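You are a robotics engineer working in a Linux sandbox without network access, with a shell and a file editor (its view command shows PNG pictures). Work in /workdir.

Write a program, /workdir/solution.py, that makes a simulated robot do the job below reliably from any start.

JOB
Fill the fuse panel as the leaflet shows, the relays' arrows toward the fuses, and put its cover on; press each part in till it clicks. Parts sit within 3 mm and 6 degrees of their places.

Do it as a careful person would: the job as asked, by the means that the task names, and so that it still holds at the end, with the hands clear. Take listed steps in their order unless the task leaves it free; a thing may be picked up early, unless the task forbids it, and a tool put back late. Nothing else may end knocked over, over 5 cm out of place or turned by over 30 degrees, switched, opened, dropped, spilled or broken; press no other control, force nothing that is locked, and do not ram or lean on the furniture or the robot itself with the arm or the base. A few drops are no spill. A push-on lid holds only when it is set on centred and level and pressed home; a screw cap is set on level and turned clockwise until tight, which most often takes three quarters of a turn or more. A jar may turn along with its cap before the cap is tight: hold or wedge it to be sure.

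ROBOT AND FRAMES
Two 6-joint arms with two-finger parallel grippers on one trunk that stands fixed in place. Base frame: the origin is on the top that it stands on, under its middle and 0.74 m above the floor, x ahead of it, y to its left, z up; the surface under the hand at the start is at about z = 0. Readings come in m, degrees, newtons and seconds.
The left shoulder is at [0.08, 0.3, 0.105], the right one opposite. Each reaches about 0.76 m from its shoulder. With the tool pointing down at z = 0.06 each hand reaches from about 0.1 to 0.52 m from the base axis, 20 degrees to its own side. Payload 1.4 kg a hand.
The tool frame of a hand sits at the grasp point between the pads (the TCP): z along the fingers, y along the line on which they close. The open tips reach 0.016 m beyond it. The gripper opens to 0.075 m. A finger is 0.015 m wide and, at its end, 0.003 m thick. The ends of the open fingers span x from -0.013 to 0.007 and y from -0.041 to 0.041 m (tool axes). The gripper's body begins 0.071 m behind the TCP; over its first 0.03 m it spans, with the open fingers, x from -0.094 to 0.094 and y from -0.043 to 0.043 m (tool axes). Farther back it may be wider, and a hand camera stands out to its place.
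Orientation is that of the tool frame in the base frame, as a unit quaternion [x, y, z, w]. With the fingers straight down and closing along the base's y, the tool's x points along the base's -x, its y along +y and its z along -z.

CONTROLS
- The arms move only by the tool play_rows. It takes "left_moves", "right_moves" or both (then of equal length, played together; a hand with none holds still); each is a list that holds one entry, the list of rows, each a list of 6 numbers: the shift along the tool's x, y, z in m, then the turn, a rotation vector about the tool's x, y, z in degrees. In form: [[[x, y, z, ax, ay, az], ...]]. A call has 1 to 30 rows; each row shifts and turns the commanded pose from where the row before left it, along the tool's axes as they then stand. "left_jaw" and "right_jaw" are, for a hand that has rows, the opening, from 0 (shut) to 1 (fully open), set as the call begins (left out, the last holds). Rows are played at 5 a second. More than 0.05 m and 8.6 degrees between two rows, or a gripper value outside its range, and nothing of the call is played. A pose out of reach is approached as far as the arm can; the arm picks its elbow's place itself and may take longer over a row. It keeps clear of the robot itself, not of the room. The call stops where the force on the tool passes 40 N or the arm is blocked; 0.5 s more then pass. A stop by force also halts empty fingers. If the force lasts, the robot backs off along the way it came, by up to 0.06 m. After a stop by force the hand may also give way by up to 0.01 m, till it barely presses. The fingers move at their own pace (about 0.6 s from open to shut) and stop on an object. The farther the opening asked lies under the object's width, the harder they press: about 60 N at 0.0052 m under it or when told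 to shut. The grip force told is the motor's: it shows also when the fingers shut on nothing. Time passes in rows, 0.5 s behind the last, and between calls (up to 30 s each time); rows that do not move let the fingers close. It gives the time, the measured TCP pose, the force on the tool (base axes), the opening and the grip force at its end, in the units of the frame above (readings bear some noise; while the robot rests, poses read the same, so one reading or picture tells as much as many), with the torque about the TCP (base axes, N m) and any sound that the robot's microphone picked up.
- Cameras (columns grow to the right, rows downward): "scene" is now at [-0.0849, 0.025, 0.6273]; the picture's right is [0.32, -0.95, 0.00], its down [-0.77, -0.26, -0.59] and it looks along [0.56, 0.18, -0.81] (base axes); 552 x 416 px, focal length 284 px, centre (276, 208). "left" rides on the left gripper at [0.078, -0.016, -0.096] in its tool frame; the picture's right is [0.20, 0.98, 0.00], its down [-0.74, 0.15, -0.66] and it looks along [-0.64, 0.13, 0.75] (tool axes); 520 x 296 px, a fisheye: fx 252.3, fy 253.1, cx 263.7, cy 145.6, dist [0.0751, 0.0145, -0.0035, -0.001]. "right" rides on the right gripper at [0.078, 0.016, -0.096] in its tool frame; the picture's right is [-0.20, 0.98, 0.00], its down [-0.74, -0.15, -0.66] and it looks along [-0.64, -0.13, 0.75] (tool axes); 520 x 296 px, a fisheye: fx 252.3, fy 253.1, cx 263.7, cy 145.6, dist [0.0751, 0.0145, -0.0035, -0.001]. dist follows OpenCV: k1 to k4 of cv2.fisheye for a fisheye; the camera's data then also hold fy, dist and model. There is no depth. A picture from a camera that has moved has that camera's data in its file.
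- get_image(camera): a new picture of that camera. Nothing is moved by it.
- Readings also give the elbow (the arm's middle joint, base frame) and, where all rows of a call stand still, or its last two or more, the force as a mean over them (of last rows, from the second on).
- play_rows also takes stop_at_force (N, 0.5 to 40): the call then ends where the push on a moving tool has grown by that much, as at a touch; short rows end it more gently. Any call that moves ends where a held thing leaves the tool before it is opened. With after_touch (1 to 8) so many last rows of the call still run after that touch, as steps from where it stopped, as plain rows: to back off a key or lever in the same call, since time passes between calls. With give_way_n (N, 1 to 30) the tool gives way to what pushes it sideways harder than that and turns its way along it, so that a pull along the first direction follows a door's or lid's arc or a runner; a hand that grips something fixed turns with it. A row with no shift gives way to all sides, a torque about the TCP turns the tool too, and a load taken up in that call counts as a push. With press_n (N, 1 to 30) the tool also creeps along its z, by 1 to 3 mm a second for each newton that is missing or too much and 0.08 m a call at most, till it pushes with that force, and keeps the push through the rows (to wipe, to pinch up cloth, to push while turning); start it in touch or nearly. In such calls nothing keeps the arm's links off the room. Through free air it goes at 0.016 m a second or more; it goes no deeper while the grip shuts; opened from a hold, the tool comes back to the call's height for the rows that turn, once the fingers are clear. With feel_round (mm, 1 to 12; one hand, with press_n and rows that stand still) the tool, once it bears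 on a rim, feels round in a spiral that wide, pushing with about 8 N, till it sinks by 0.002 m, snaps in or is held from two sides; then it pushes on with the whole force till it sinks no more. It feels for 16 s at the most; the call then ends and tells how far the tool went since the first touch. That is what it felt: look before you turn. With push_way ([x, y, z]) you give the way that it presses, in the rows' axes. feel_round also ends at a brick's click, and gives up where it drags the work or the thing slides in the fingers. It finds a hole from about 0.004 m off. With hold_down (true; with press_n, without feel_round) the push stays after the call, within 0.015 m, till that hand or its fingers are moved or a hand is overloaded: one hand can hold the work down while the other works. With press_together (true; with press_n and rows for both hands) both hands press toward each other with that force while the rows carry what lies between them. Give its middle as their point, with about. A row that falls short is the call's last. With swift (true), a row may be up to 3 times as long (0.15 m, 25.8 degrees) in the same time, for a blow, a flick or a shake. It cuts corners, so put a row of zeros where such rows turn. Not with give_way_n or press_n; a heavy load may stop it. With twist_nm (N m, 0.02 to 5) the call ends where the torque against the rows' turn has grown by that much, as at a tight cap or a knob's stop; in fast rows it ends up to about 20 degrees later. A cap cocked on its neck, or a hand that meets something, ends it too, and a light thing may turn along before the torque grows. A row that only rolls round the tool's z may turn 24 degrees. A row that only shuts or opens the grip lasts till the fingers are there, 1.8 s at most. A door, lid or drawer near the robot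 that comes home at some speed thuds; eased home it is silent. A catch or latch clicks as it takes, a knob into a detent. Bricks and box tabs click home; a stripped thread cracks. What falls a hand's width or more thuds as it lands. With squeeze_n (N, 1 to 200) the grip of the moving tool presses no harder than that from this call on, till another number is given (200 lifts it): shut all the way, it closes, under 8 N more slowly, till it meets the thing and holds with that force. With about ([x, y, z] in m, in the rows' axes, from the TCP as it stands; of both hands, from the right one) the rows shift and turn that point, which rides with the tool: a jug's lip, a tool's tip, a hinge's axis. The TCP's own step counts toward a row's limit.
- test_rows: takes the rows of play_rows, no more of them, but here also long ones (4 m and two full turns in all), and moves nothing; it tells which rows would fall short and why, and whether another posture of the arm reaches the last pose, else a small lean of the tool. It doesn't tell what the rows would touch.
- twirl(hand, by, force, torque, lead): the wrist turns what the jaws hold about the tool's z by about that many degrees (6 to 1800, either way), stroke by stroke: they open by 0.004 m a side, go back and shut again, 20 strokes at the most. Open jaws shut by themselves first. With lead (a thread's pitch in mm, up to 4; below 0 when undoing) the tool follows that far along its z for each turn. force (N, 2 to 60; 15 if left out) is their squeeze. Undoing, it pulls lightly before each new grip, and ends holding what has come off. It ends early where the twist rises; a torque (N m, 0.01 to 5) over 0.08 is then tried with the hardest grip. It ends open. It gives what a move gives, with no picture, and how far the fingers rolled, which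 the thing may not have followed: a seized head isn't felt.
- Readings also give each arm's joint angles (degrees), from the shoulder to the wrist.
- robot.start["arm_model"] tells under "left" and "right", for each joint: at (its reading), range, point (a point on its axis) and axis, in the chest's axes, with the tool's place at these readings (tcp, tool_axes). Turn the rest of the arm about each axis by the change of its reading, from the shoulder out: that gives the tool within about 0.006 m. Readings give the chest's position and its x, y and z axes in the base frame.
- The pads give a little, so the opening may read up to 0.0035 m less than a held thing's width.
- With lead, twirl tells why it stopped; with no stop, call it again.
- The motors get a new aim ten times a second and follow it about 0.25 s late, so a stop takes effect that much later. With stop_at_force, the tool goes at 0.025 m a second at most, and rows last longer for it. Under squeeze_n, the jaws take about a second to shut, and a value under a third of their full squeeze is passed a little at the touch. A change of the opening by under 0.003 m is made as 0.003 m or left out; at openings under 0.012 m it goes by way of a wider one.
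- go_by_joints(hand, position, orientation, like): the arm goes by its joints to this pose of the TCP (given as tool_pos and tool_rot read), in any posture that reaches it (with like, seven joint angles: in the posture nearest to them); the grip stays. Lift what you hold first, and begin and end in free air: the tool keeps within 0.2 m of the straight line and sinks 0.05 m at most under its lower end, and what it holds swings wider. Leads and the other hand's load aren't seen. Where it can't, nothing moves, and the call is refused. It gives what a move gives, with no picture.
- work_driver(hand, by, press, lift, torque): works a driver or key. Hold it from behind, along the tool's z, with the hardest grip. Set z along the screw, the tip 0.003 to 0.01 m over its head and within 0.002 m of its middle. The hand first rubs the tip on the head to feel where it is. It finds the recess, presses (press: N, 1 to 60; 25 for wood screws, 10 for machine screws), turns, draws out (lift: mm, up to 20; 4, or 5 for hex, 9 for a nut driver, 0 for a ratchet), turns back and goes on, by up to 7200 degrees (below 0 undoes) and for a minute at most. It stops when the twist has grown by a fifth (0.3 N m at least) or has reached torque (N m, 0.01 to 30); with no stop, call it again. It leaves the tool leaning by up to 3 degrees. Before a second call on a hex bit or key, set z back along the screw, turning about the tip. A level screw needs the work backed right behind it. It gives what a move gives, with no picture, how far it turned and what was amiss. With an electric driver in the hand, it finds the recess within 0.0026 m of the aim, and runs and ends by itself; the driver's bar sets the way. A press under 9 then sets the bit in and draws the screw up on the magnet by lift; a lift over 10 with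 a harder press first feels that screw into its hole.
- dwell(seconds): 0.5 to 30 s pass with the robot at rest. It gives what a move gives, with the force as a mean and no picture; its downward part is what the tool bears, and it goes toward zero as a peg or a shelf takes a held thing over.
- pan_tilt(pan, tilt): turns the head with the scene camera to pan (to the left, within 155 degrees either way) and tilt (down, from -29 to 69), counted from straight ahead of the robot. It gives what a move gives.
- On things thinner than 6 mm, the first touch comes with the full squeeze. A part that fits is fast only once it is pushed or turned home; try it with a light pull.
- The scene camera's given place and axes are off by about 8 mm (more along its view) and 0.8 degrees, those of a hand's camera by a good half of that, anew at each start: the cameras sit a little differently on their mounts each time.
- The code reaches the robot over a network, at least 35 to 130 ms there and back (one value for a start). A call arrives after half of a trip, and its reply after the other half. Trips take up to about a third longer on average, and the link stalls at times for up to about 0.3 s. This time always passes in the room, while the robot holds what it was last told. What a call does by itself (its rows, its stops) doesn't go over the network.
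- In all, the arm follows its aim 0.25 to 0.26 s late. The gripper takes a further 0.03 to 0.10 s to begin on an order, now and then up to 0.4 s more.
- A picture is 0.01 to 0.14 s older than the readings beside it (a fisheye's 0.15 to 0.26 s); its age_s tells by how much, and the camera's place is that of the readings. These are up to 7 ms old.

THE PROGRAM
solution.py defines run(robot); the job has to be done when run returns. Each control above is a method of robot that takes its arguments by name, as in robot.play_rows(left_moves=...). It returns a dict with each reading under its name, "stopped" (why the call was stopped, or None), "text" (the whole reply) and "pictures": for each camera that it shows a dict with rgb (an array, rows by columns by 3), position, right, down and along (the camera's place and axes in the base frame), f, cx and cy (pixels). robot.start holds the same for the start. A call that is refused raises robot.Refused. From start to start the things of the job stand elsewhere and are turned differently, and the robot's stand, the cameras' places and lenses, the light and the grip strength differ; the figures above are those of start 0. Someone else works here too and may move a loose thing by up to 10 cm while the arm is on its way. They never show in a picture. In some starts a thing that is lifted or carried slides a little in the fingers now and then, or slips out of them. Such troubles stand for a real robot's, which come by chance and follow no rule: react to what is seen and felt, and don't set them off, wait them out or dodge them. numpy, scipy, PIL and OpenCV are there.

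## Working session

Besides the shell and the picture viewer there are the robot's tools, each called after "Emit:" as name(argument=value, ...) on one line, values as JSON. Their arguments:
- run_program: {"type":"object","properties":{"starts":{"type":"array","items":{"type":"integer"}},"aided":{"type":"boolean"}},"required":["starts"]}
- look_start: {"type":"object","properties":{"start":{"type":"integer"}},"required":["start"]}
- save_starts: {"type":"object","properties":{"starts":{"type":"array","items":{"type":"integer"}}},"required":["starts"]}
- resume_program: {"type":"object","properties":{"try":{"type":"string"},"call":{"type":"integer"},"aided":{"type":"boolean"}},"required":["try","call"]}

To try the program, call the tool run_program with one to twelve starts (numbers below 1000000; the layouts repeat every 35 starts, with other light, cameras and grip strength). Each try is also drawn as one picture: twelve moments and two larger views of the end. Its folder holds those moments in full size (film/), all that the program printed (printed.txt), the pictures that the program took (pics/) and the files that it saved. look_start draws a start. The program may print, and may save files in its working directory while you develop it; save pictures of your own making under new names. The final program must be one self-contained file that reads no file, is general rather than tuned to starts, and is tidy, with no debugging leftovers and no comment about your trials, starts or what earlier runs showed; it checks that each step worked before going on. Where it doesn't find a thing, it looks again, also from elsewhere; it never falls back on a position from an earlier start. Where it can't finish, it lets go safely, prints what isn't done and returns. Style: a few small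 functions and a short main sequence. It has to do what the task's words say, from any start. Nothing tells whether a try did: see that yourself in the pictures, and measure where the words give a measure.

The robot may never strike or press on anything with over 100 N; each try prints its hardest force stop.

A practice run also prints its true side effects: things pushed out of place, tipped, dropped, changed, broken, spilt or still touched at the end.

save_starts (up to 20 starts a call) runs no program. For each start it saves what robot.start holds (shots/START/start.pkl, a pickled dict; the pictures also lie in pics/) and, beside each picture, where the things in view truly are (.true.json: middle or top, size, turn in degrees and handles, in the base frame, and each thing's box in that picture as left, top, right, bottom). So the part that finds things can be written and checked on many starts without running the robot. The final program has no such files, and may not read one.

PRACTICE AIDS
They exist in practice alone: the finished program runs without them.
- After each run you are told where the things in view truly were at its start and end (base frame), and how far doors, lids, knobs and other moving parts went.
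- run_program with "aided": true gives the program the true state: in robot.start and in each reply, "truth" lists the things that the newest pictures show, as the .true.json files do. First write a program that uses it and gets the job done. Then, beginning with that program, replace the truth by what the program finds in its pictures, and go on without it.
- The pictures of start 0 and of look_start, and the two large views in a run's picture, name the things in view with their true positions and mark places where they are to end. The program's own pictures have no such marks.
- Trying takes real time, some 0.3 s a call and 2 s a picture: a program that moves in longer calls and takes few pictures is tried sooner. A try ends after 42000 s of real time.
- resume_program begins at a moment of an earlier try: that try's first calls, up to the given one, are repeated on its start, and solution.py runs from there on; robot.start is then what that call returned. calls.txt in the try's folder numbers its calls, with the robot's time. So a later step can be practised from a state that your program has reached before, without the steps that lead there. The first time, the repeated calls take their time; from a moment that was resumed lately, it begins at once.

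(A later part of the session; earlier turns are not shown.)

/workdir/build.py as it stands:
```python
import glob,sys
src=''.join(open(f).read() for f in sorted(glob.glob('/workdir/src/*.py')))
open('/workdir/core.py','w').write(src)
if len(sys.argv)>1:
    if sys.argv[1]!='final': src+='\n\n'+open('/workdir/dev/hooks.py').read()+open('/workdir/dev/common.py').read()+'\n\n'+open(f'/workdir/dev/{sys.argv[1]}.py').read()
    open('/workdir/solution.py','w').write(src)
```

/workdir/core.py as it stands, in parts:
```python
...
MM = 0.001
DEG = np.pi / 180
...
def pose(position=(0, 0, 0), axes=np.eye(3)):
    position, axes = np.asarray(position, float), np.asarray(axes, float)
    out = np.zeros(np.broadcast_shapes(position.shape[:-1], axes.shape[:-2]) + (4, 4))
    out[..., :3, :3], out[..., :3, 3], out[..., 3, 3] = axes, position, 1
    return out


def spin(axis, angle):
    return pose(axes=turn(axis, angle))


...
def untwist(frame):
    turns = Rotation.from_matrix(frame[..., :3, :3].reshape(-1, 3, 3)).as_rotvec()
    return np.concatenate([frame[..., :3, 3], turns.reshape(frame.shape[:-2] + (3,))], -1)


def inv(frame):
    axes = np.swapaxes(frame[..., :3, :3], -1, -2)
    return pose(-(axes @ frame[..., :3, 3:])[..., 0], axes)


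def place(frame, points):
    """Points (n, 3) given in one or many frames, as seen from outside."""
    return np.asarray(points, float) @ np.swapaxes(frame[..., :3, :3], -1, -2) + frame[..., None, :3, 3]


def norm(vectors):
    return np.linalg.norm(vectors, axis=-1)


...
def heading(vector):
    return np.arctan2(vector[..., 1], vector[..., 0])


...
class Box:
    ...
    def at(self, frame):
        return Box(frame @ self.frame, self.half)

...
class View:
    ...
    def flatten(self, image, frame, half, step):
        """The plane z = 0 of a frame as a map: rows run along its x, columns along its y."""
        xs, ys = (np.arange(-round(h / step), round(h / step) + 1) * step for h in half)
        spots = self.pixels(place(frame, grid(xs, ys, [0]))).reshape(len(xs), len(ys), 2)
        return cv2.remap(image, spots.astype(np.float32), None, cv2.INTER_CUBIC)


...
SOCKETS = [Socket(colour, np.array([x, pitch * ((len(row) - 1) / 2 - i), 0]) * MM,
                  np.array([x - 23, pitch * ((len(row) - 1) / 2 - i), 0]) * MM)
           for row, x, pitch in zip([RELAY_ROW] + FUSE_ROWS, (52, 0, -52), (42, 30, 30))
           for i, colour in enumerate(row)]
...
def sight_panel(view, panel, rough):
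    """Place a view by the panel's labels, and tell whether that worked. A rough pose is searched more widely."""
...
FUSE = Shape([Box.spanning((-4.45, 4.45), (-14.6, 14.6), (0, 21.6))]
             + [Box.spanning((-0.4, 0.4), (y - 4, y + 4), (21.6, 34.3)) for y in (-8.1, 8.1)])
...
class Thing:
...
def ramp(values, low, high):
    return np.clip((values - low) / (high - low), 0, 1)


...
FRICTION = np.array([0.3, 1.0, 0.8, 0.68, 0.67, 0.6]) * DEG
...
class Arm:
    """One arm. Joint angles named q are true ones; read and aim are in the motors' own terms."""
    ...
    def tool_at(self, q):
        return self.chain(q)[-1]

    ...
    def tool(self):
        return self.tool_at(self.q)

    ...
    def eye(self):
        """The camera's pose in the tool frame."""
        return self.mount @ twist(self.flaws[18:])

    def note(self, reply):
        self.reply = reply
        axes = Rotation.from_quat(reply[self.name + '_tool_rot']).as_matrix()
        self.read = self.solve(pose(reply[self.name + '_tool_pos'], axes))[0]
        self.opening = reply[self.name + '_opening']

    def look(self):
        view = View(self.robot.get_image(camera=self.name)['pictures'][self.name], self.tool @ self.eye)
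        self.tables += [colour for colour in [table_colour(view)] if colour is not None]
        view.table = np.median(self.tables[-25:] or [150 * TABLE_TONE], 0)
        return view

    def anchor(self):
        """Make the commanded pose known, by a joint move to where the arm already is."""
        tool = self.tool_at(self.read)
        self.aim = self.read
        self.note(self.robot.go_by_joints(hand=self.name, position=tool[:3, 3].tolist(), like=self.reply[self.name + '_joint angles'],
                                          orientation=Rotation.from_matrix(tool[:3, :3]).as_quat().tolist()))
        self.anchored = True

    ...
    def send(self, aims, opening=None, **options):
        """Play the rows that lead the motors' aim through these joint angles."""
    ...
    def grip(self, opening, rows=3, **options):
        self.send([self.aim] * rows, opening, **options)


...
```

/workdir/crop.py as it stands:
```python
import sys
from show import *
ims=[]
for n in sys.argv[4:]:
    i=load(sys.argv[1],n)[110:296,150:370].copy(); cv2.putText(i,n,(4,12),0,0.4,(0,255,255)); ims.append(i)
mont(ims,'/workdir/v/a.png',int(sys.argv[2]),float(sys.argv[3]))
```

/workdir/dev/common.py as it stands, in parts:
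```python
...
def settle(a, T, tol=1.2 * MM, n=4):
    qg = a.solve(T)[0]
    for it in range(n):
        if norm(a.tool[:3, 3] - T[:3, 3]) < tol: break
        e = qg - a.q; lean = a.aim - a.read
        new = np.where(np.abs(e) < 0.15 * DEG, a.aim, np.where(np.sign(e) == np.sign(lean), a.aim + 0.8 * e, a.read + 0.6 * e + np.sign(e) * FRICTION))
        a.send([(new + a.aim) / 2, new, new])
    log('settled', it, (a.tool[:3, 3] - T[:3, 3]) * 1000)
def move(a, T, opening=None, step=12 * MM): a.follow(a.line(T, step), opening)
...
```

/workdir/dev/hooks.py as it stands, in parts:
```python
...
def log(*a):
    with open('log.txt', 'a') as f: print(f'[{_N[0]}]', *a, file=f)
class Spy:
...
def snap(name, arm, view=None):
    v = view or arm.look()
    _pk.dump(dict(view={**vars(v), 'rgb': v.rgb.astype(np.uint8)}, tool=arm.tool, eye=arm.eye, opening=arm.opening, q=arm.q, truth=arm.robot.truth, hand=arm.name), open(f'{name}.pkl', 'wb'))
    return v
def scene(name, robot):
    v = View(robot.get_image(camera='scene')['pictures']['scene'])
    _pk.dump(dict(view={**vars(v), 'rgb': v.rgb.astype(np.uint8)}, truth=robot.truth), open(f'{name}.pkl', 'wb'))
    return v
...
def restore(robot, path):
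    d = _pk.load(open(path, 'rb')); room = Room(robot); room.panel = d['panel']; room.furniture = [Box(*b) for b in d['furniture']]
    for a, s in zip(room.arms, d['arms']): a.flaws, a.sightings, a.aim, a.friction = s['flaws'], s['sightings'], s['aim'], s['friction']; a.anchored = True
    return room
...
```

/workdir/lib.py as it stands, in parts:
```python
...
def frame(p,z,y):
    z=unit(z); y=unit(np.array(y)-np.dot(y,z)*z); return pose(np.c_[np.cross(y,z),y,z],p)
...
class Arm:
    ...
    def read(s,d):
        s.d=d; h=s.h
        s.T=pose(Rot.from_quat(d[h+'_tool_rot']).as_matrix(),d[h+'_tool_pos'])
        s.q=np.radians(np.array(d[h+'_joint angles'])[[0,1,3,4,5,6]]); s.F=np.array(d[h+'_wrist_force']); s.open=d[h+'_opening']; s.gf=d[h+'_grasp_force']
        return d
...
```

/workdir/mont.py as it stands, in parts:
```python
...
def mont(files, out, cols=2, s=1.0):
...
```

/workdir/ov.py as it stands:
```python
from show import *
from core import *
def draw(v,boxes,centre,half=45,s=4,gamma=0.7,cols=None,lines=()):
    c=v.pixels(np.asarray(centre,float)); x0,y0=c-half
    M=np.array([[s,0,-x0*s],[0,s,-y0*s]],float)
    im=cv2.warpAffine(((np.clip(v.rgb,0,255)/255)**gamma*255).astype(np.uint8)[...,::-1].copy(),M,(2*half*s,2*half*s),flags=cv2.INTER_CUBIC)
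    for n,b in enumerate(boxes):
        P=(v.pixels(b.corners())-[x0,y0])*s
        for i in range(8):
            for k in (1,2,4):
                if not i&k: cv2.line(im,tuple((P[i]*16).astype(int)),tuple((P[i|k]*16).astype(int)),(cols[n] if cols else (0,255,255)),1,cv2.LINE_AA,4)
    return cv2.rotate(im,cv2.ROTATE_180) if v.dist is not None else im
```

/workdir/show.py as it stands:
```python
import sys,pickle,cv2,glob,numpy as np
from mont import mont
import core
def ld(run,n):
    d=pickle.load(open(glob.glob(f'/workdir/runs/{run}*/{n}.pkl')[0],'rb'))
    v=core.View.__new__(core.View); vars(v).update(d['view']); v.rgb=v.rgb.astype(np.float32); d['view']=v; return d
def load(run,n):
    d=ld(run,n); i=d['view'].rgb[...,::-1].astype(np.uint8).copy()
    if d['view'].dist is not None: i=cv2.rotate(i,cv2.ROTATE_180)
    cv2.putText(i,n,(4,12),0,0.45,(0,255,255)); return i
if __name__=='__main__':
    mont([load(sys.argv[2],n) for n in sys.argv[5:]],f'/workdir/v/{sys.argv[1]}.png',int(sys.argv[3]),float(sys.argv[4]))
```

Emit:
resume_program(try="008_start3", call=67, aided=true)

```text
start 3: the program ran to its end; ended at 229 s after 34 calls; force stops 0; side effects: fp fuse8 is still touched; picture: runs/015_start3/film.png
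truly, at the start (base frame, m): fifty amp fuse middle [0.477, 0.153, 0.005], turned 30.0 degrees; thirty amp fuse middle [0.545, 0.377, 0.005], turned -72.0 degrees; twenty amp fuse middle [0.427, 0.284, 0.005], turned -90.0 degrees; sixty amp fuse middle [0.47, 0.373, 0.005], turned 84.0 degrees; forty amp fuse middle [0.234, 0.184, 0.005], turned -134.0 degrees; thirty amp fuse middle [0.367, 0.133, 0.005], turned -170.0 degrees; sixty amp fuse middle [0.184, -0.088, 0.005], turned -21.0 degrees; fifty amp fuse middle [0.391, 0.455, 0.005], turned 164.0 degrees; twenty amp fuse middle [0.455, 0.21, 0.005], turned 88.0 degrees; forty amp fuse middle [0.202, 0.021, 0.005], turned -86.0 degrees; thirty amp fuse middle [0.115, 0.018, 0.005], turned -164.0 degrees; grey relay middle [0.159, -0.207, 0.014], turned -145.0 degrees; white relay middle [0.117, -0.045, 0.014], turned 45.0 degrees; grey relay middle [0.395, -0.384, 0.014], turned -80.0 degrees; grey relay middle [0.439, -0.142, 0.014], turned 155.0 degrees; white relay middle [0.299, -0.462, 0.014], turned -13.0 degrees
truly, at the end (base frame, m): fifty amp fuse middle [0.477, 0.153, 0.005], turned 30.0 degrees; thirty amp fuse middle [0.545, 0.377, 0.005], turned -72.0 degrees; twenty amp fuse middle [0.427, 0.284, 0.005], turned -90.0 degrees; sixty amp fuse middle [0.47, 0.373, 0.005], turned 84.0 degrees; forty amp fuse middle [0.234, 0.184, 0.005], turned -134.0 degrees; thirty amp fuse middle [0.367, 0.133, 0.005], turned -170.0 degrees; twenty amp fuse middle [0.183, 0.41, 0.005], turned 25.0 degrees; sixty amp fuse middle [0.277, 0.046, 0.077], turned 91.0 degrees; fifty amp fuse middle [0.391, 0.455, 0.005], turned 164.0 degrees; twenty amp fuse middle [0.455, 0.21, 0.005], turned 88.0 degrees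; forty amp fuse middle [0.202, 0.021, 0.005], turned -86.0 degrees; thirty amp fuse middle [0.115, 0.018, 0.005], turned -164.0 degrees; grey relay middle [0.159, -0.207, 0.014], turned -145.0 degrees; white relay middle [0.117, -0.045, 0.014], turned 45.0 degrees; grey relay middle [0.395, -0.384, 0.014], turned -80.0 degrees; grey relay middle [0.439, -0.142, 0.014], turned 155.0 degrees
```

```bash
cd /workdir && cat runs/015_start3/log.txt; tail -3 runs/015_start3/calls.txt | cut -c1-150
cat > dev/e7.py <<'E'
def run(robot):
    robot = Spy(robot); room = restore(robot, '/workdir/runs/015_start3/hover.state'); L, R = room.arms
    L.load = Thing('blue', _pk.load(open('/workdir/runs/015_start3/load.pk', 'rb')))
    S = room.panel @ pose(SOCKETS[12].mouth) @ spin(Y, 180 * DEG) @ spin(Z, -90 * DEG)
    T = lambda h, dx=0, dy=0: pose([dx, dy, 0.0343 + h]) @ S @ inv(L.load.frame)
    def show(tag):
        e = untwist(inv(S) @ L.tool @ L.load.frame @ pose([0, 0, 0.0343])) / np.repeat([MM, DEG], 3)
        log(tag, 'tip', e.round(1), 'F', L.reply['left_wrist_force'], 'op', L.opening, robot.t)
    dx, dy = OFF
    move(L, T(0.004, dx, dy)); settle(L, T(0.004, dx, dy)); show('hover')
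    move(L, T(-0.004, dx, dy), step=3 * MM); show('in')
    way = (L.tool[:3, :3].T @ -Z).tolist()
    L.note(robot.play_rows(left_moves=[[[0] * 6] * 10], press_n=20, feel_round=4, push_way=way)); show('felt'); log(L.reply['text'][:700])
    snap('p0', L)
    L.note(robot.play_rows(left_moves=[[[0] * 6] * 8], press_n=28, push_way=way)); show('pressed')
    L.note(robot.play_rows(left_moves=[[[0] * 6] * 12], press_n=1, push_way=way)); show('eased')
    L.anchor(); show('anch')
    L.grip(0.018); show('open'); L.load = None
    move(L, pose([0, 0, 0.04]) @ L.tool); snap('p1', L); scene('s1', robot); log([t for t in robot.truth if 'sixty' in t['name']])
OFF = (0.002, 0.0015)
E
python3 build.py e7
```

```text
[4] lying [0.03 1.28 0.11 0.94 0.   0.  ] 26.475805254383356
[7] settled 2 [-0.07  0.31 -0.35]
[8] down right p [172.64 -92.67  18.98] F [-1.3, -2.4, 4.5] open 0.0446 gf 0.0 lean [-0.28  0.96  0.78 -1.33  0.51  0.61] t 182.9
[9] grip right p [174.38 -89.75  18.99] F [-0.4, -0.4, 3.8] open 0.0281 gf 53.3 lean [-0.23  0.92  0.82 -0.57  0.26  0.57] t 184.8
[10] lift right p [175.9  -89.8   69.49] F [0.9, -0.2, -2.5] open 0.0281 gf 53.5 lean [ 0.32 -0.66 -0.93  1.17 -0.56  0.46] t 186.4
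[12] offer right p [186.37  67.75  95.84] F [-4.3, -2.7, 0.5] open 0.0281 gf 53.2 lean [-0.17  0.68 -0.7  -0.92  1.68 -0.98] t 189.5
[17] inhand h0 [ 0.5   0.64  0.69 -0.21  0.6  -1.61] 43.948758608485356
[22] settled 3 [-1.44 -0.76  1.41]
[23] at left p [169.51  82.67  98.76] F [-1.4, 0.6, 1.6] open 0.0251 gf 0.0 lean [-0.05  0.33  0.72 -0.53 -0.39 -0.27] t 211.2
[24] grip left p [170.68  81.87  99.16] F [-0.4, -0.2, 2.8] open 0.0083 gf 52.8 lean [-0.15  0.18  0.72 -0.14 -0.68 -0.08] t 213.1
[24] grip right p [186.03  68.53  97.41] F [-3.9, -3.8, 0.1] open 0.0281 gf 53.3 lean [-0.17  0.64 -0.63 -0.85  1.11 -0.93] t 213.1
[25] open right p [186.92  68.41  97.99] F [-3.4, -2.9, -0.3] open 0.0452 gf 0.1 lean [-0.05  0.65 -0.72 -0.67  0.78 -0.93] t 214.5
[28] inhand h1 [ 0.51 -0.28  0.32  1.42 -0.9   1.95] 37.02570144855734
[28] H [-1.15 -0.59 -3.11 -1.23 -2.11  1.66]
[33] sight True
[33] kept hover
[34] inhand h2 [ 0.14  2.98 -0.22 -0.57  0.31  0.02] 13.003835340839798
99 228.7 s play_rows
100 228.8 s get_image
101 229.0 s get_image
```

Emit:
resume_program(try="015_start3", call=101, aided=true)

```text
start 3: the program ran to its end; ended at 263 s after 15 calls; force stops 0; side effects: none; picture: runs/016_start3/film.png
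truly, at the start (base frame, m): fifty amp fuse middle [0.477, 0.153, 0.005], turned 30.0 degrees; thirty amp fuse middle [0.545, 0.377, 0.005], turned -72.0 degrees; twenty amp fuse middle [0.427, 0.284, 0.005], turned -90.0 degrees; sixty amp fuse middle [0.47, 0.373, 0.005], turned 84.0 degrees; forty amp fuse middle [0.234, 0.184, 0.005], turned -134.0 degrees; thirty amp fuse middle [0.367, 0.133, 0.005], turned -170.0 degrees; sixty amp fuse middle [0.184, -0.088, 0.005], turned -21.0 degrees; fifty amp fuse middle [0.391, 0.455, 0.005], turned 164.0 degrees; twenty amp fuse middle [0.455, 0.21, 0.005], turned 88.0 degrees; forty amp fuse middle [0.202, 0.021, 0.005], turned -86.0 degrees; thirty amp fuse middle [0.115, 0.018, 0.005], turned -164.0 degrees; grey relay middle [0.159, -0.207, 0.014], turned -145.0 degrees; white relay middle [0.117, -0.045, 0.014], turned 45.0 degrees; grey relay middle [0.395, -0.384, 0.014], turned -80.0 degrees; grey relay middle [0.439, -0.142, 0.014], turned 155.0 degrees; white relay middle [0.299, -0.462, 0.014], turned -13.0 degrees
truly, at the end (base frame, m): fifty amp fuse middle [0.477, 0.153, 0.005], turned 30.0 degrees; thirty amp fuse middle [0.545, 0.377, 0.005], turned -72.0 degrees; twenty amp fuse middle [0.427, 0.284, 0.005], turned -90.0 degrees; sixty amp fuse middle [0.47, 0.373, 0.005], turned 84.0 degrees; forty amp fuse middle [0.234, 0.184, 0.005], turned -134.0 degrees; thirty amp fuse middle [0.367, 0.133, 0.005], turned -170.0 degrees; twenty amp fuse middle [0.183, 0.41, 0.005], turned 25.0 degrees; sixty amp fuse middle [0.277, 0.072, 0.045], turned 166.0 degrees; fifty amp fuse middle [0.391, 0.455, 0.005], turned 164.0 degrees; twenty amp fuse middle [0.455, 0.21, 0.005], turned 88.0 degrees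; forty amp fuse middle [0.202, 0.021, 0.005], turned -86.0 degrees; thirty amp fuse middle [0.115, 0.018, 0.005], turned -164.0 degrees; grey relay middle [0.159, -0.207, 0.014], turned -145.0 degrees; white relay middle [0.117, -0.045, 0.014], turned 45.0 degrees; grey relay middle [0.395, -0.384, 0.014], turned -80.0 degrees; grey relay middle [0.439, -0.142, 0.014], turned 155.0 degrees
```

```bash
cd /workdir && cat runs/016_start3/log.txt; rm -f v/a.png; python3 crop.py 016 2 2 p0 p1
```

```text
[5] settled 3 [ 0.52 -0.01  0.47]
[5] hover tip [-1.3 -2.5 -4.5  0.1  0.4 -0.3] F [1.8, -1.6, -1.9] op 0.0079 234.9
[6] in tip [-2.5 -3.3  5.5  0.1 -0.1 -0.2] F [-0.2, 0.7, 2.4] op 0.0079 236.2
[7] TEXT play_rows  the left tool went since the first touch: [0.-0.0.0001]
[7] felt tip [-2.1 -3.4  6.7 -0.4 -0.2  1. ] F [-0.6, 1.8, 10.7] op 0.0079 253.7
[7] time: 253.7
left_tool_pos: [0.2793, 0.05, 0.0731]
left_tool_rot: [-0.012, 0.999, 0.006, -0.031]
left_wrist_force: [-0.6, 1.8, 10.7]
left_mean force: [0.47, 1.08, 9.56]
left_torque: [0.05, -0.2, 0.0]
left_opening: 0.0079
left_grasp_force: 53.2
left_joint angles: [42.5, 23.6, 0.0, 88.7, 70.9, 88.0, 43.8]
left_elbow: [0.1531, 0.2151, 0.347]
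right_tool_pos: [0.1091, -0.5273, 0.3299]
right_tool_rot: [0.579, 0.68, -0.274, 0.356]
right_wrist_force: [2.4, 0.2, -3.1]
right_mean force: [1.69, -0.11, -2.79]
right_torque: [-0.05, -0.1, -0.02]
right_opening: 0.0452
right_grasp_force: 0.0
right_joint angles: [-78.5, -30.7, 0.0, 90.2, 67.1, 89.7, 2.5]
right_elbow: [0.037, -0.1879, 0.3321]
left joints allow
[9] pressed tip [-2.3 -2.9  8.4  0.2  1.1  1. ] F [3.0, 1.9, 25.8] op 0.0079 256.0
[10] eased tip [-2.5 -3.3  6.7 -0.6  0.   1.1] F [-3.5, 5.3, 4.5] op 0.0079 259.0
[11] anch tip [-2.6 -3.1  6.  -0.6  0.1  1.1] F [-0.1, 0.1, 1.3] op 0.0079 259.9
[12] open tip [-2.8 -3.4  5.9 -0.6  0.1  1. ] F [0.1, -0.7, 0.4] op 0.0182 261.3
[15] [{'name': 'sixty amp fuse', 'centre': [0.47, 0.373, 0.005], 'size': [0.009, 0.029, 0.034], 'yaw': 84.0, 'tilt': 90, 'foot_top_z': [0.0, 0.009]}, {'name': 'sixty amp fuse', 'centre': [0.277, 0.072, 0.045], 'size': [0.009, 0.029, 0.034], 'yaw': 166.0, 'tilt': 90, 'foot_top_z': [0.04, 0.049]}]
```

View /workdir/v/a.png

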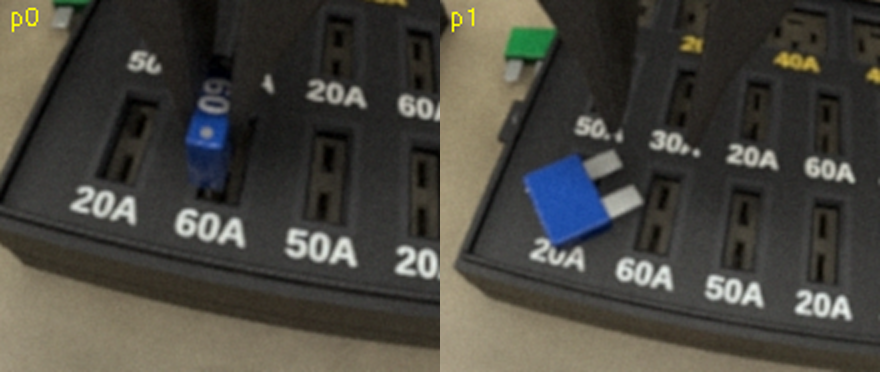

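```bash
cd /workdir && cat > t8.py <<'E'
from ov import *
np.set_printoptions(precision=1,suppress=True,linewidth=170)
H=pickle.load(open('runs/015_start3/load.pk','rb')); ims=[]
t=ld('015','h1l')
P=pickle.load(open('runs/015_start3/hover.state','rb'))['panel']
for r,n in (('015','h1r'),('015','h1l'),('015','h2l'),('016','p0')):
    d=ld(r,n); F=(t if n=='h1r' else d)['tool']@H
    if n=='p0':
        f0=d['view'].frame.copy(); print(sight_panel(d['view'],P,False)); F=d['view'].frame@inv(f0)@F
        S=P@pose(SOCKETS[12].mouth)@spin(Y,180*DEG)@spin(Z,-90*DEG); print(untwist(inv(S)@F@pose([0,0,0.0343]))/np.repeat([MM,DEG],3))
    ims.append(draw(d['view'],[b.at(F) for b in FUSE.boxes],place(F,[[0,0,0.015]])[0],50,3,0.5))
for n in ('v0','v1','v2','v3'):
    v=ld('014',n)['view']; P2=pickle.load(open('runs/014_start3/end.state','rb'))['panel']@pose([0.002,0,0]); sight_panel(v,P2,False)
    m=v.flatten(v.rgb,P2@pose(SOCKETS[14].mouth),(0.025,0.025),0.025/149.5)[::-1,::-1][:300,:300]
    m=(np.clip(m/110,0,1)**0.8*255).astype(np.uint8)[...,::-1].copy(); print((inv(P2@pose(SOCKETS[14].mouth))@v.frame)[:3,3]*1000); cv2.drawMarker(m,(150,150),(0,255,255),0,6); ims.append(m)
mont(ims,'v/a.png',4,1)
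E
rm -f v/a.png; python3 t8.py
```

```text
True
[-3.3 -1.5  5.8 -0.6 -0.4  0.7]
[-54.2  32.9 143. ]
[-83.9  67.2 132.8]
[-46.6 160.9 108. ]
[-44.5 160.8 107.3]
```

View /workdir/v/a.png

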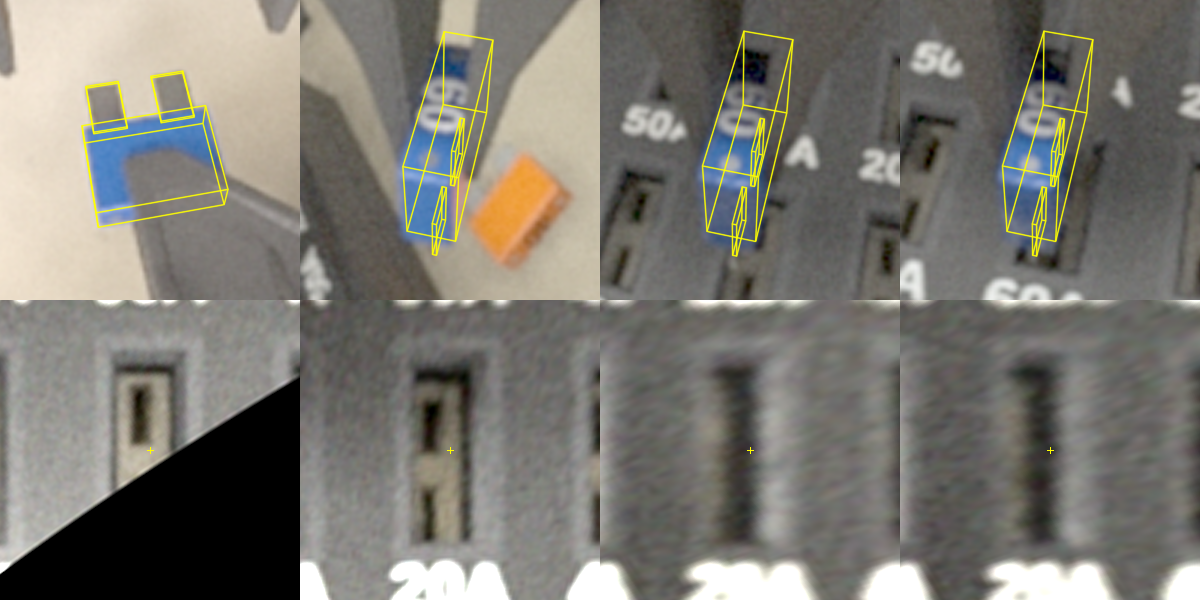

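```bash
cd /workdir && cat > dev/e8.py <<'E'
def run(robot):
    robot = Spy(robot); room = restore(robot, '/workdir/runs/015_start3/hover.state'); L, R = room.arms
    rng = np.random.default_rng(0); r0 = L.read.copy(); a0 = L.read.copy()
    L.send([a0 - 2.5 * FRICTION] * 2 + [a0] * 2)
    for k in range(16):
        L.send([L.aim + 0.1 * DEG * (1 + 0 * FRICTION)]); log('ramp', (L.read - r0) / DEG, 'lean', (L.aim - L.read) / DEG)
    for hold, amps in ((1, np.linspace(2.0, 0.6, 10)), (2, np.linspace(1.6, 0.6, 6)), (1, np.linspace(2.5, 1.0, 20))):
        for k in range(5):
            goal = r0 + rng.normal(0, 0.4, 6) * DEG
            L.send([goal + a * (-1) ** i * FRICTION for i, a in enumerate(amps) for _ in range(hold)] + [goal])
            log('dither', hold, len(amps), (L.read - goal) / DEG, (L.tool_at(L.read) - L.tool_at(goal))[:3, 3] * 1000)
E
python3 build.py e8
```

```text
(no output)
```

Emit:
resume_program(try="015_start3", call=101)

```text
start 3: the program ran to its end; ended at 316 s after 37 calls; force stops 0; side effects: fp fuse8 is still touched; picture: runs/017_start3/film.png
truly, at the start (base frame, m): fifty amp fuse middle [0.477, 0.153, 0.005], turned 30.0 degrees; thirty amp fuse middle [0.545, 0.377, 0.005], turned -72.0 degrees; twenty amp fuse middle [0.427, 0.284, 0.005], turned -90.0 degrees; sixty amp fuse middle [0.47, 0.373, 0.005], turned 84.0 degrees; forty amp fuse middle [0.234, 0.184, 0.005], turned -134.0 degrees; thirty amp fuse middle [0.367, 0.133, 0.005], turned -170.0 degrees; sixty amp fuse middle [0.184, -0.088, 0.005], turned -21.0 degrees; fifty amp fuse middle [0.391, 0.455, 0.005], turned 164.0 degrees; twenty amp fuse middle [0.455, 0.21, 0.005], turned 88.0 degrees; forty amp fuse middle [0.202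, 0.021, 0.005], turned -86.0 degrees; thirty amp fuse middle [0.115, 0.018, 0.005], turned -164.0 degrees; grey relay middle [0.159, -0.207, 0.014], turned -145.0 degrees; white relay middle [0.117, -0.045, 0.014], turned 45.0 degrees; grey relay middle [0.395, -0.384, 0.014], turned -80.0 degrees; grey relay middle [0.439, -0.142, 0.014], turned 155.0 degrees; white relay middle [0.299, -0.462, 0.014], turned -13.0 degrees
truly, at the end (base frame, m): fifty amp fuse middle [0.477, 0.153, 0.005], turned 30.0 degrees; thirty amp fuse middle [0.545, 0.377, 0.005], turned -72.0 degrees; twenty amp fuse middle [0.427, 0.284, 0.005], turned -90.0 degrees; sixty amp fuse middle [0.47, 0.373, 0.005], turned 84.0 degrees; forty amp fuse middle [0.234, 0.184, 0.005], turned -134.0 degrees; thirty amp fuse middle [0.367, 0.133, 0.005], turned -170.0 degrees; twenty amp fuse middle [0.183, 0.41, 0.005], turned 25.0 degrees; sixty amp fuse middle [0.273, 0.046, 0.073], turned 91.0 degrees; fifty amp fuse middle [0.391, 0.455, 0.005], turned 164.0 degrees; twenty amp fuse middle [0.455, 0.21, 0.005], turned 88.0 degrees; forty amp fuse middle [0.202, 0.021, 0.005], turned -86.0 degrees; thirty amp fuse middle [0.115, 0.018, 0.005], turned -164.0 degrees; grey relay middle [0.159, -0.207, 0.014], turned -145.0 degrees; white relay middle [0.117, -0.045, 0.014], turned 45.0 degrees; grey relay middle [0.395, -0.384, 0.014], turned -80.0 degrees; grey relay middle [0.439, -0.142, 0.014], turned 155.0 degrees
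```

```bash
cd /workdir && cat runs/017_start3/log.txt
```

```text
[2] ramp [-0.12 -0.39 -0.25 -0.73 -0.27 -0.43] lean [0.22 0.49 0.35 0.83 0.37 0.53]
[3] ramp [-0.07 -0.36 -0.27 -0.58 -0.26 -0.37] lean [0.27 0.56 0.47 0.78 0.46 0.57]
[4] ramp [ 0.08 -0.33 -0.21 -0.5  -0.1  -0.18] lean [0.22 0.63 0.51 0.8  0.4  0.48]
[5] ramp [ 0.1  -0.54  0.24 -0.66 -0.02 -0.08] lean [0.3  0.94 0.16 1.06 0.42 0.48]
[6] ramp [ 0.34 -0.18  0.02 -0.08  0.09 -0.1 ] lean [0.16 0.68 0.48 0.58 0.41 0.6 ]
[7] ramp [ 0.42 -0.21  0.06  0.15  0.17 -0.07] lean [0.18 0.81 0.54 0.45 0.43 0.67]
[8] ramp [ 0.44 -0.24  0.11  0.21  0.26  0.03] lean [0.26 0.94 0.59 0.49 0.44 0.67]
[9] ramp [ 0.48 -0.15  0.22  0.25  0.5   0.1 ] lean [0.32 0.95 0.58 0.55 0.3  0.7 ]
[10] ramp [0.67 0.33 0.19 0.61 0.53 0.13] lean [0.23 0.57 0.71 0.29 0.37 0.77]
[11] ramp [0.98 0.36 0.19 0.58 0.54 0.05] lean [0.02 0.64 0.81 0.42 0.46 0.95]
[12] ramp [0.97 0.21 0.42 0.41 0.78 0.3 ] lean [0.13 0.89 0.68 0.69 0.32 0.8 ]
[13] ramp [0.96 0.28 0.36 0.8  0.85 0.66] lean [0.24 0.92 0.84 0.4  0.35 0.54]
[14] ramp [1.14 0.4  0.48 0.89 0.87 0.59] lean [0.16 0.9  0.82 0.41 0.43 0.71]
[15] ramp [1.21 0.73 0.46 1.15 0.8  0.62] lean [0.19 0.67 0.94 0.25 0.6  0.78]
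[16] ramp [1.3  0.67 0.63 1.03 1.12 0.89] lean [0.2  0.83 0.87 0.47 0.38 0.61]
[17] ramp [1.51 0.83 0.85 1.14 1.15 0.8 ] lean [0.09 0.77 0.75 0.46 0.45 0.8 ]
[18] dither 1 10 [ 0.3   0.35  0.05 -0.07  0.32 -0.27] [ 1.93  2.01 -2.32]
[19] dither 1 10 [-0.02  0.33  0.05 -0.21  0.18 -0.05] [ 0.67 -0.05 -2.26]
[20] dither 1 10 [ 0.04  0.3  -0.16 -0.09  0.03 -0.12] [ 0.96 -0.4  -1.14]
[21] dither 1 10 [ 0.09  0.13  0.08  0.1   0.06 -0.08] [-0.08  1.05 -0.94]
[22] dither 1 10 [ 0.14  0.47  0.26 -0.09  0.04 -0.14] [ 0.08  1.27 -3.64]
[23] dither 2 6 [-0.18  0.14 -0.2   0.21  0.14 -0.01] [-0.56 -0.36  0.01]
[24] dither 2 6 [-0.01  0.36 -0.14 -0.04  0.26 -0.14] [ 1.    0.14 -1.63]
[25] dither 2 6 [ 0.03  0.51 -0.37  0.11  0.16 -0.19] [ 1.2  -0.11 -1.45]
[26] dither 2 6 [ 0.21  0.26  0.49 -0.36  0.12 -0.29] [ 0.59  1.81 -3.56]
[27] dither 2 6 [ 0.1   0.62  0.03 -0.04  0.25  0.08] [ 0.88  0.86 -3.65]
[29] dither 1 20 [-0.03  0.03  0.2  -0.59  0.18  0.09] [ 1.41 -0.86 -1.45]
[31] dither 1 20 [-0.09  0.49  0.12 -0.26 -0.09 -0.13] [-0.24 -0.72 -3.23]
[33] dither 1 20 [ 0.07  0.07  0.2  -0.45  0.03 -0.27] [ 1.06 -0.13 -1.45]
[35] dither 1 20 [-0.03  0.41  0.14 -0.27  0.1   0.09] [ 0.37 -0.27 -3.  ]
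[37] dither 1 20 [-0.06  0.5  -0.23  0.01  0.13 -0.13] [ 0.63 -0.47 -1.9 ]
```

```bash
cd /workdir && cat > dev/e8.py <<'E'
def run(robot):
    robot = Spy(robot); room = restore(robot, '/workdir/runs/015_start3/hover.state'); L, R = room.arms
    a0 = L.read.copy(); out = []
    L.send([a0 - 2.5 * FRICTION] * 2 + [a0] * 2)
    for k in range(40):
        L.send([L.aim + (0.05 * DEG if k < 34 else 0)]); out.append((L.aim, L.read, {k: v for k, v in L.reply.items() if k.startswith('left')}))
    _pk.dump(out, open('ramp.pk', 'wb'))
E
python3 build.py e8
```

```text
(no output)
```

Emit:
resume_program(try="015_start3", call=101)

```text
start 3: the program ran to its end; ended at 263 s after 41 calls; force stops 0; side effects: fp fuse8 is still touched; picture: runs/018_start3/film.png
truly, at the start (base frame, m): fifty amp fuse middle [0.477, 0.153, 0.005], turned 30.0 degrees; thirty amp fuse middle [0.545, 0.377, 0.005], turned -72.0 degrees; twenty amp fuse middle [0.427, 0.284, 0.005], turned -90.0 degrees; sixty amp fuse middle [0.47, 0.373, 0.005], turned 84.0 degrees; forty amp fuse middle [0.234, 0.184, 0.005], turned -134.0 degrees; thirty amp fuse middle [0.367, 0.133, 0.005], turned -170.0 degrees; sixty amp fuse middle [0.184, -0.088, 0.005], turned -21.0 degrees; fifty amp fuse middle [0.391, 0.455, 0.005], turned 164.0 degrees; twenty amp fuse middle [0.455, 0.21, 0.005], turned 88.0 degrees; forty amp fuse middle [0.202, 0.021, 0.005], turned -86.0 degrees; thirty amp fuse middle [0.115, 0.018, 0.005], turned -164.0 degrees; grey relay middle [0.159, -0.207, 0.014], turned -145.0 degrees; white relay middle [0.117, -0.045, 0.014], turned 45.0 degrees; grey relay middle [0.395, -0.384, 0.014], turned -80.0 degrees; grey relay middle [0.439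, -0.142, 0.014], turned 155.0 degrees; white relay middle [0.299, -0.462, 0.014], turned -13.0 degrees
truly, at the end (base frame, m): fifty amp fuse middle [0.477, 0.153, 0.005], turned 30.0 degrees; thirty amp fuse middle [0.545, 0.377, 0.005], turned -72.0 degrees; twenty amp fuse middle [0.427, 0.284, 0.005], turned -90.0 degrees; sixty amp fuse middle [0.47, 0.373, 0.005], turned 84.0 degrees; forty amp fuse middle [0.234, 0.184, 0.005], turned -134.0 degrees; thirty amp fuse middle [0.367, 0.133, 0.005], turned -170.0 degrees; twenty amp fuse middle [0.183, 0.41, 0.005], turned 25.0 degrees; sixty amp fuse middle [0.279, 0.062, 0.068], turned 93.0 degrees; fifty amp fuse middle [0.391, 0.455, 0.005], turned 164.0 degrees; twenty amp fuse middle [0.455, 0.21, 0.005], turned 88.0 degrees; forty amp fuse middle [0.202, 0.021, 0.005], turned -86.0 degrees; thirty amp fuse middle [0.115, 0.018, 0.005], turned -164.0 degrees; grey relay middle [0.159, -0.207, 0.014], turned -145.0 degrees; white relay middle [0.117, -0.045, 0.014], turned 45.0 degrees; grey relay middle [0.395, -0.384, 0.014], turned -80.0 degrees; grey relay middle [0.439, -0.142, 0.014], turned 155.0 degrees
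```

```bash
cd /workdir && python3 - <<'E'
import pickle,numpy as np
from core import *
np.set_printoptions(precision=2,suppress=True,linewidth=200)
o=pickle.load(open('runs/018_start3/ramp.pk','rb')); print(o[0][2])
a=Arm.__new__(Arm); a.base=np.array([0.06,0.3,0])
for aim,read,r in o[::1][8:]:
    e=np.array(r['left_elbow'])-a.base; j2=np.arctan2(norm(e[:2])-0.02,e[2]-0.105)
    print((read-o[0][1])/DEG,(np.array(r['left_tool_pos'])-a.tool_at(aim)[:3,3])*1000,np.array(r['left_joint angles'])-o[0][2]['left_joint angles'],np.array([heading(e)-read[0],j2-read[1]])/DEG)
E
```

```text
{'left_tool_pos': [0.2814, 0.0451, 0.1046], 'left_tool_rot': [-0.019, 1.0, -0.01, -0.02], 'left_wrist_force': [-0.2, -1.1, 2.2], 'left_torque': [-0.02, 0.0, 0.0], 'left_opening': 0.0079, 'left_grasp_force': 52.8, 'left_joint angles': [42.6, 21.8, 0.0, 83.5, 75.5, 87.6, 44.8], 'left_elbow': [0.1471, 0.2199, 0.3502], "left joints allow a turn about the tool's z of": [170.0, -70.0]}
[0.35 0.42 0.19 0.68 0.36 0.1 ] [ 2.46 -5.46  6.17] [-0.4  0.5  0.   0.2  0.7  0.4  0.1] [-0.11  0.1 ]
[0.34 0.43 0.22 0.79 0.68 0.33] [ 2.67 -5.11  6.31] [-0.4  0.5  0.   0.2  0.8  0.6  0.3] [-0.11  0.09]
[0.44 0.42 0.23 0.79 0.68 0.35] [ 3.09 -5.26  6.74] [-0.5  0.5  0.   0.2  0.8  0.6  0.3] [-0.21  0.09]
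[0.63 0.48 0.33 0.87 0.61 0.38] [ 3.2  -4.72  6.57] [-0.6  0.6  0.   0.3  0.9  0.6  0.3] [-0.06  0.23]
[0.61 0.64 0.24 1.06 0.7  0.4 ] [ 3.02 -4.97  6.6 ] [-0.6  0.7  0.   0.3  1.   0.6  0.4] [-0.03  0.08]
[0.72 0.55 0.38 0.93 0.62 0.4 ] [ 3.33 -5.22  6.93] [-0.8  0.7  0.   0.3  1.   0.6  0.3] [-0.14  0.16]
[0.71 0.6  0.45 0.96 0.62 0.52] [ 2.95 -5.58  6.86] [-0.8  0.7  0.   0.4  1.   0.6  0.4] [-0.13  0.12]
[0.93 0.98 0.58 1.11 0.64 0.41] [ 3.07 -4.33  4.88] [-0.9  1.1  0.   0.5  1.2  0.7  0.4] [-0.07  0.2 ]
[0.96 0.98 0.57 1.11 0.65 0.39] [ 3.2  -4.78  5.31] [-0.9  1.1  0.   0.5  1.2  0.7  0.4] [-0.09  0.19]
[0.96 1.22 0.39 1.38 0.81 0.61] [ 3.32 -4.94  5.23] [-1.   1.2  0.   0.5  1.3  0.8  0.5] [-0.1  -0.04]
[0.98 1.23 0.52 1.32 0.89 0.71] [ 3.34 -5.09  5.05] [-1.   1.3  0.   0.5  1.3  0.9  0.6] [-0.12 -0.05]
[0.99 1.21 0.54 1.32 0.89 0.7 ] [ 3.37 -5.55  5.47] [-1.   1.3  0.   0.5  1.3  0.9  0.6] [-0.13 -0.03]
[0.89 1.11 1.   1.19 0.98 0.68] [ 1.99 -5.3   4.59] [-1.   1.2  0.   0.9  1.3  0.9  0.6] [-0.03  0.06]
[1.24 1.14 0.92 1.25 0.99 0.68] [ 3.62 -4.56  5.21] [-1.3  1.3  0.   0.9  1.3  0.9  0.6] [-0.14  0.21]
[1.17 1.22 0.91 1.57 1.24 0.75] [ 2.85 -4.01  5.32] [-1.2  1.3  0.   0.9  1.6  1.2  0.6] [-0.07  0.13]
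[1.29 1.27 0.94 1.58 1.16 0.87] [ 3.08 -4.27  5.44] [-1.3  1.3  0.   0.9  1.6  1.2  0.8] [-0.19  0.08]
[1.27 1.26 0.93 1.52 1.23 0.89] [ 3.41 -4.92  5.85] [-1.3  1.3  0.   0.9  1.6  1.2  0.8] [-0.17  0.1 ]
[1.27 1.26 0.93 1.52 1.23 0.89] [ 3.44 -5.48  6.26] [-1.3  1.3  0.   0.9  1.6  1.2  0.8] [-0.17  0.1 ]
[1.24 1.4  0.8  1.65 1.56 1.04] [ 3.98 -5.54  6.27] [-1.3  1.4  0.   0.9  1.6  1.5  1. ] [-0.14 -0.05]
[1.29 1.68 0.83 1.76 1.65 1.11] [ 3.91 -5.39  5.18] [-1.3  1.7  0.   0.9  1.7  1.6  1. ] [-0.06 -0.01]
[1.3  1.67 1.   1.83 1.57 1.21] [ 3.05 -5.45  5.09] [-1.3  1.8  0.   0.9  1.9  1.6  1.1] [-0.07 -0.  ]
[1.42 1.73 0.88 1.9  1.57 1.21] [ 3.79 -5.71  5.69] [-1.5  1.8  0.   0.9  1.9  1.6  1.1] [0.08 0.12]
[1.47 1.77 1.08 1.89 1.5  1.15] [ 3.22 -5.56  5.2 ] [-1.5  1.8  0.   1.1  1.9  1.6  1.1] [0.02 0.08]
[1.6  1.85 0.98 2.   1.59 1.25] [ 3.96 -5.52  5.6 ] [-1.6  1.8  0.   1.1  1.9  1.6  1.2] [ 0.15 -0.15]
[1.63 1.74 1.11 2.14 1.92 1.24] [ 3.9  -4.48  6.1 ] [-1.6  1.8  0.   1.2  2.1  1.9  1.2] [ 0.11 -0.04]
[1.67 1.93 1.14 2.25 1.92 1.43] [ 3.65 -4.63  5.5 ] [-1.7  2.   0.   1.1  2.3  1.9  1.3] [-0.    0.06]
[1.78 2.13 0.98 2.45 1.86 1.32] [ 3.85 -4.13  5.2 ] [-1.8  2.1  0.   1.1  2.4  1.9  1.3] [-0.02 -0.02]
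[1.78 2.13 0.98 2.45 1.86 1.32] [ 3.85 -4.13  5.2 ] [-1.8  2.1  0.   1.1  2.4  1.9  1.3] [-0.02 -0.02]
[1.78 2.13 0.98 2.45 1.86 1.32] [ 3.85 -4.13  5.2 ] [-1.8  2.1  0.   1.1  2.4  1.9  1.3] [-0.02 -0.02]
[1.78 2.13 0.98 2.45 1.86 1.32] [ 3.85 -4.13  5.2 ] [-1.8  2.1  0.   1.1  2.4  1.9  1.3] [-0.02 -0.02]
[1.78 2.13 0.98 2.45 1.86 1.32] [ 3.85 -4.13  5.2 ] [-1.8  2.1  0.   1.1  2.4  1.9  1.3] [-0.02 -0.02]
[1.78 2.13 0.98 2.45 1.86 1.32] [ 3.85 -4.13  5.2 ] [-1.8  2.1  0.   1.1  2.4  1.9  1.3] [-0.02 -0.02]
```

```bash
cd /workdir && cat > dev/e7.py <<'E'
def run(robot):
    robot = Spy(robot); room = restore(robot, '/workdir/runs/015_start3/hover.state'); L, R = room.arms
    L.load = Thing('blue', _pk.load(open('/workdir/runs/015_start3/load.pk', 'rb')))
    S = room.panel @ pose(SOCKETS[12].mouth) @ spin(Y, 180 * DEG) @ spin(Z, -90 * DEG); C = np.eye(4)
    T = lambda h, dx=0, dy=0: inv(C) @ pose([dx, dy, 0.0343 + h]) @ S @ inv(L.load.frame)
    def err(): return untwist(inv(S) @ C @ L.tool @ L.load.frame @ pose([0, 0, 0.0343])) / np.repeat([MM, DEG], 3)
    def show(tag): log(tag, 'tip', err().round(1), 'F', L.reply['left_wrist_force'], 'op', L.opening, robot.t)
    def vis():
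        v = L.look(); f = v.frame; ok = sight_panel(v, room.panel, False); C[:] = v.frame @ inv(f); show(f'vis {ok}')
    move(L, T(0.004)); vis()
    for k in range(8):
        move(L, T(-0.004), step=3 * MM); show('in'); vis()
        if norm(err()[:2]) < 0.7: break
        settle(L, T(-0.004), 0.7 * MM); show('settled'); vis()
        if norm(err()[:2]) < 0.7: break
        move(L, T(0.002), step=3 * MM)
    way = (L.tool[:3, :3].T @ -Z).tolist()
    L.note(robot.play_rows(left_moves=[[[0] * 6] * 10], press_n=6, push_way=way)); show('6N'); vis()
    L.note(robot.play_rows(left_moves=[[[0] * 6] * 10], press_n=20, feel_round=4, push_way=way)); show('felt'); log(L.reply['text'][-700:]); vis()
    snap('p0', L)
    L.note(robot.play_rows(left_moves=[[[0] * 6] * 8], press_n=28, push_way=way)); show('pressed')
    L.note(robot.play_rows(left_moves=[[[0] * 6] * 12], press_n=1, push_way=way)); show('eased')
    L.anchor(); show('anch'); vis()
    L.grip(0.018); show('open'); L.load = None
    move(L, pose([0, 0, 0.04]) @ L.tool); snap('p1', L); scene('s1', robot); log([t for t in robot.truth if 'sixty' in t['name']])
E
python3 build.py e7
```

```text
(no output)
```

Emit:
resume_program(try="015_start3", call=101, aided=true)

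```text
start 3: the program ran to its end; ended at 275 s after 32 calls; force stops 0; side effects: none; picture: runs/019_start3/film.png
truly, at the start (base frame, m): fifty amp fuse middle [0.477, 0.153, 0.005], turned 30.0 degrees; thirty amp fuse middle [0.545, 0.377, 0.005], turned -72.0 degrees; twenty amp fuse middle [0.427, 0.284, 0.005], turned -90.0 degrees; sixty amp fuse middle [0.47, 0.373, 0.005], turned 84.0 degrees; forty amp fuse middle [0.234, 0.184, 0.005], turned -134.0 degrees; thirty amp fuse middle [0.367, 0.133, 0.005], turned -170.0 degrees; sixty amp fuse middle [0.184, -0.088, 0.005], turned -21.0 degrees; fifty amp fuse middle [0.391, 0.455, 0.005], turned 164.0 degrees; twenty amp fuse middle [0.455, 0.21, 0.005], turned 88.0 degrees; forty amp fuse middle [0.202, 0.021, 0.005], turned -86.0 degrees; thirty amp fuse middle [0.115, 0.018, 0.005], turned -164.0 degrees; grey relay middle [0.159, -0.207, 0.014], turned -145.0 degrees; white relay middle [0.117, -0.045, 0.014], turned 45.0 degrees; grey relay middle [0.395, -0.384, 0.014], turned -80.0 degrees; grey relay middle [0.439, -0.142, 0.014], turned 155.0 degrees; white relay middle [0.299, -0.462, 0.014], turned -13.0 degrees
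truly, at the end (base frame, m): fifty amp fuse middle [0.477, 0.153, 0.005], turned 30.0 degrees; thirty amp fuse middle [0.545, 0.377, 0.005], turned -72.0 degrees; twenty amp fuse middle [0.427, 0.284, 0.005], turned -90.0 degrees; sixty amp fuse middle [0.47, 0.373, 0.005], turned 84.0 degrees; forty amp fuse middle [0.234, 0.184, 0.005], turned -134.0 degrees; thirty amp fuse middle [0.367, 0.133, 0.005], turned -170.0 degrees; twenty amp fuse middle [0.183, 0.41, 0.005], turned 25.0 degrees; sixty amp fuse middle [0.279, 0.045, 0.039], turned 90.0 degrees; fifty amp fuse middle [0.391, 0.455, 0.005], turned 164.0 degrees; twenty amp fuse middle [0.455, 0.21, 0.005], turned 88.0 degrees; forty amp fuse middle [0.202, 0.021, 0.005], turned -86.0 degrees; thirty amp fuse middle [0.115, 0.018, 0.005], turned -164.0 degrees; grey relay middle [0.159, -0.207, 0.014], turned -145.0 degrees; white relay middle [0.117, -0.045, 0.014], turned 45.0 degrees; grey relay middle [0.395, -0.384, 0.014], turned -80.0 degrees; grey relay middle [0.439, -0.142, 0.014], turned 155.0 degrees
```

```bash
cd /workdir && cat runs/019_start3/log.txt | grep -v '^left_\|^right_' | cut -c1-260; rm -f v/a.png; python3 crop.py 019 2 2 p0 p1
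```

```text
[2] vis True tip [-0.7  2.9 -6.8 -0.2 -0.5 -0.2] F [4.0, -2.9, 2.5] op 0.0079 230.1
[3] in tip [-0.4 -1.2  5.6 -0.1 -0.2  0. ] F [-0.1, -2.2, 2.0] op 0.0079 231.7
[4] vis True tip [ 0.4 -1.5  6.3 -0.1 -0.1  0.2] F [-0.1, -2.2, 2.0] op 0.0079 231.7
[8] settled 3 [ 1.03 -0.59  0.83]
[8] settled tip [ 0.8 -1.1  3.2  0.1  0.3 -0.3] F [0.0, 1.0, -2.9] op 0.0079 236.8
[9] vis True tip [ 1.  -1.   3.1  0.1  0.3 -0.4] F [0.0, 1.0, -2.9] op 0.0079 236.8
[11] in tip [ 0.9 -0.8  4.3  0.1  0.1  0.2] F [0.6, 0.2, 2.3] op 0.0079 239.3
[12] vis True tip [ 0.5 -1.2  4.3  0.1  0.1  0.1] F [0.6, 0.2, 2.3] op 0.0079 239.3
[15] settled 3 [ 0.41 -0.22 -0.17]
[15] settled tip [ 0.1 -0.5  4.2  0.1 -0.2 -0.1] F [0.7, 0.1, -2.6] op 0.0079 243.1
[16] vis True tip [ 0.5 -1.1  4.2  0.2 -0.2 -0.1] F [0.7, 0.1, -2.6] op 0.0079 243.1
[18] in tip [ 0.4 -0.3  4.5 -0.2 -0.1  0.2] F [2.4, -3.4, 1.5] op 0.0079 245.6
[19] vis True tip [ 0.3 -0.   3.9 -0.1 -0.1  0.2] F [2.4, -3.4, 1.5] op 0.0079 245.6
[20] 6N tip [-0.1 -2.2 11.8  0.8  0.7  0.3] F [3.1, -2.4, 5.5] op 0.0079 248.4
[21] vis True tip [-0.3 -2.  11.8  0.6  0.7  0.4] F [3.1, -2.4, 5.5] op 0.0079 248.4
[22] TEXT play_rows stopped in row 10 (left hand): it sank and bears again, or is held from two sides; the commanded pose is now the measured one the left tool went since the first touch: [0.-0.-0.0063] heard: snap stopped in row 10 (left hand): it sank and be
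[22] felt tip [ 0.8 -1.1 18.6  0.5  0.1  1.1] F [-0.2, -0.1, 2.2] op 0.0079 265.5
[22] ht_tool_rot: [0.579, 0.68, -0.274, 0.356]
left joints allow a turn about the tool's z of: [170.0, -70.0]
the left tool went since the first touch: [0.0005, -0.0004, -0.0063]
chest position: [-0.0001, 0.0001, 0.105]
chest axes: [[1.0, 0.0, 0.0], [0.0, 1.0, 0.0], [0.0, 0.0, 1.0]]
head pan, tilt: [-0.1, 57.9]
heard: snap
stopped in row 10 (left hand): it sank and bears again, or is held from two sides; the commanded pose is now the measured one
[23] vis True tip [-0.2 -2.5 18.5  0.5  0.2  0.7] F [-0.2, -0.1, 2.2] op 0.0079 265.5
[25] pressed tip [ 0.2 -3.3 19.1  1.6  2.4  0.4] F [4.1, -0.7, 24.3] op 0.0083 268.1
[26] eased tip [-0.3 -3.3 18.5  1.3  1.6  0.6] F [-2.7, 4.2, 4.2] op 0.0083 271.1
[27] anch tip [-1.  -4.1 17.5  1.3  1.8  0.4] F [0.1, -0.7, 1.0] op 0.0083 271.9
[28] vis True tip [ 0.2 -2.9 18.3  1.2  1.7  0.7] F [0.1, -0.7, 1.0] op 0.0083 271.9
[29] open tip [ 0.1 -3.4 18.2  1.3  1.9  0.5] F [0.4, -0.8, 0.9] op 0.0182 273.6
[32] [{'name': 'sixty amp fuse', 'centre': [0.47, 0.373, 0.005], 'size': [0.009, 0.029, 0.034], 'yaw': 84.0, 'tilt': 90, 'foot_top_z': [0.0, 0.009]}, {'name': 'sixty amp fuse', 'centre': [0.279, 0.045, 0.039], 'size': [0.009, 0.029, 0.034], 'yaw': 90.0, 'tilt'
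```

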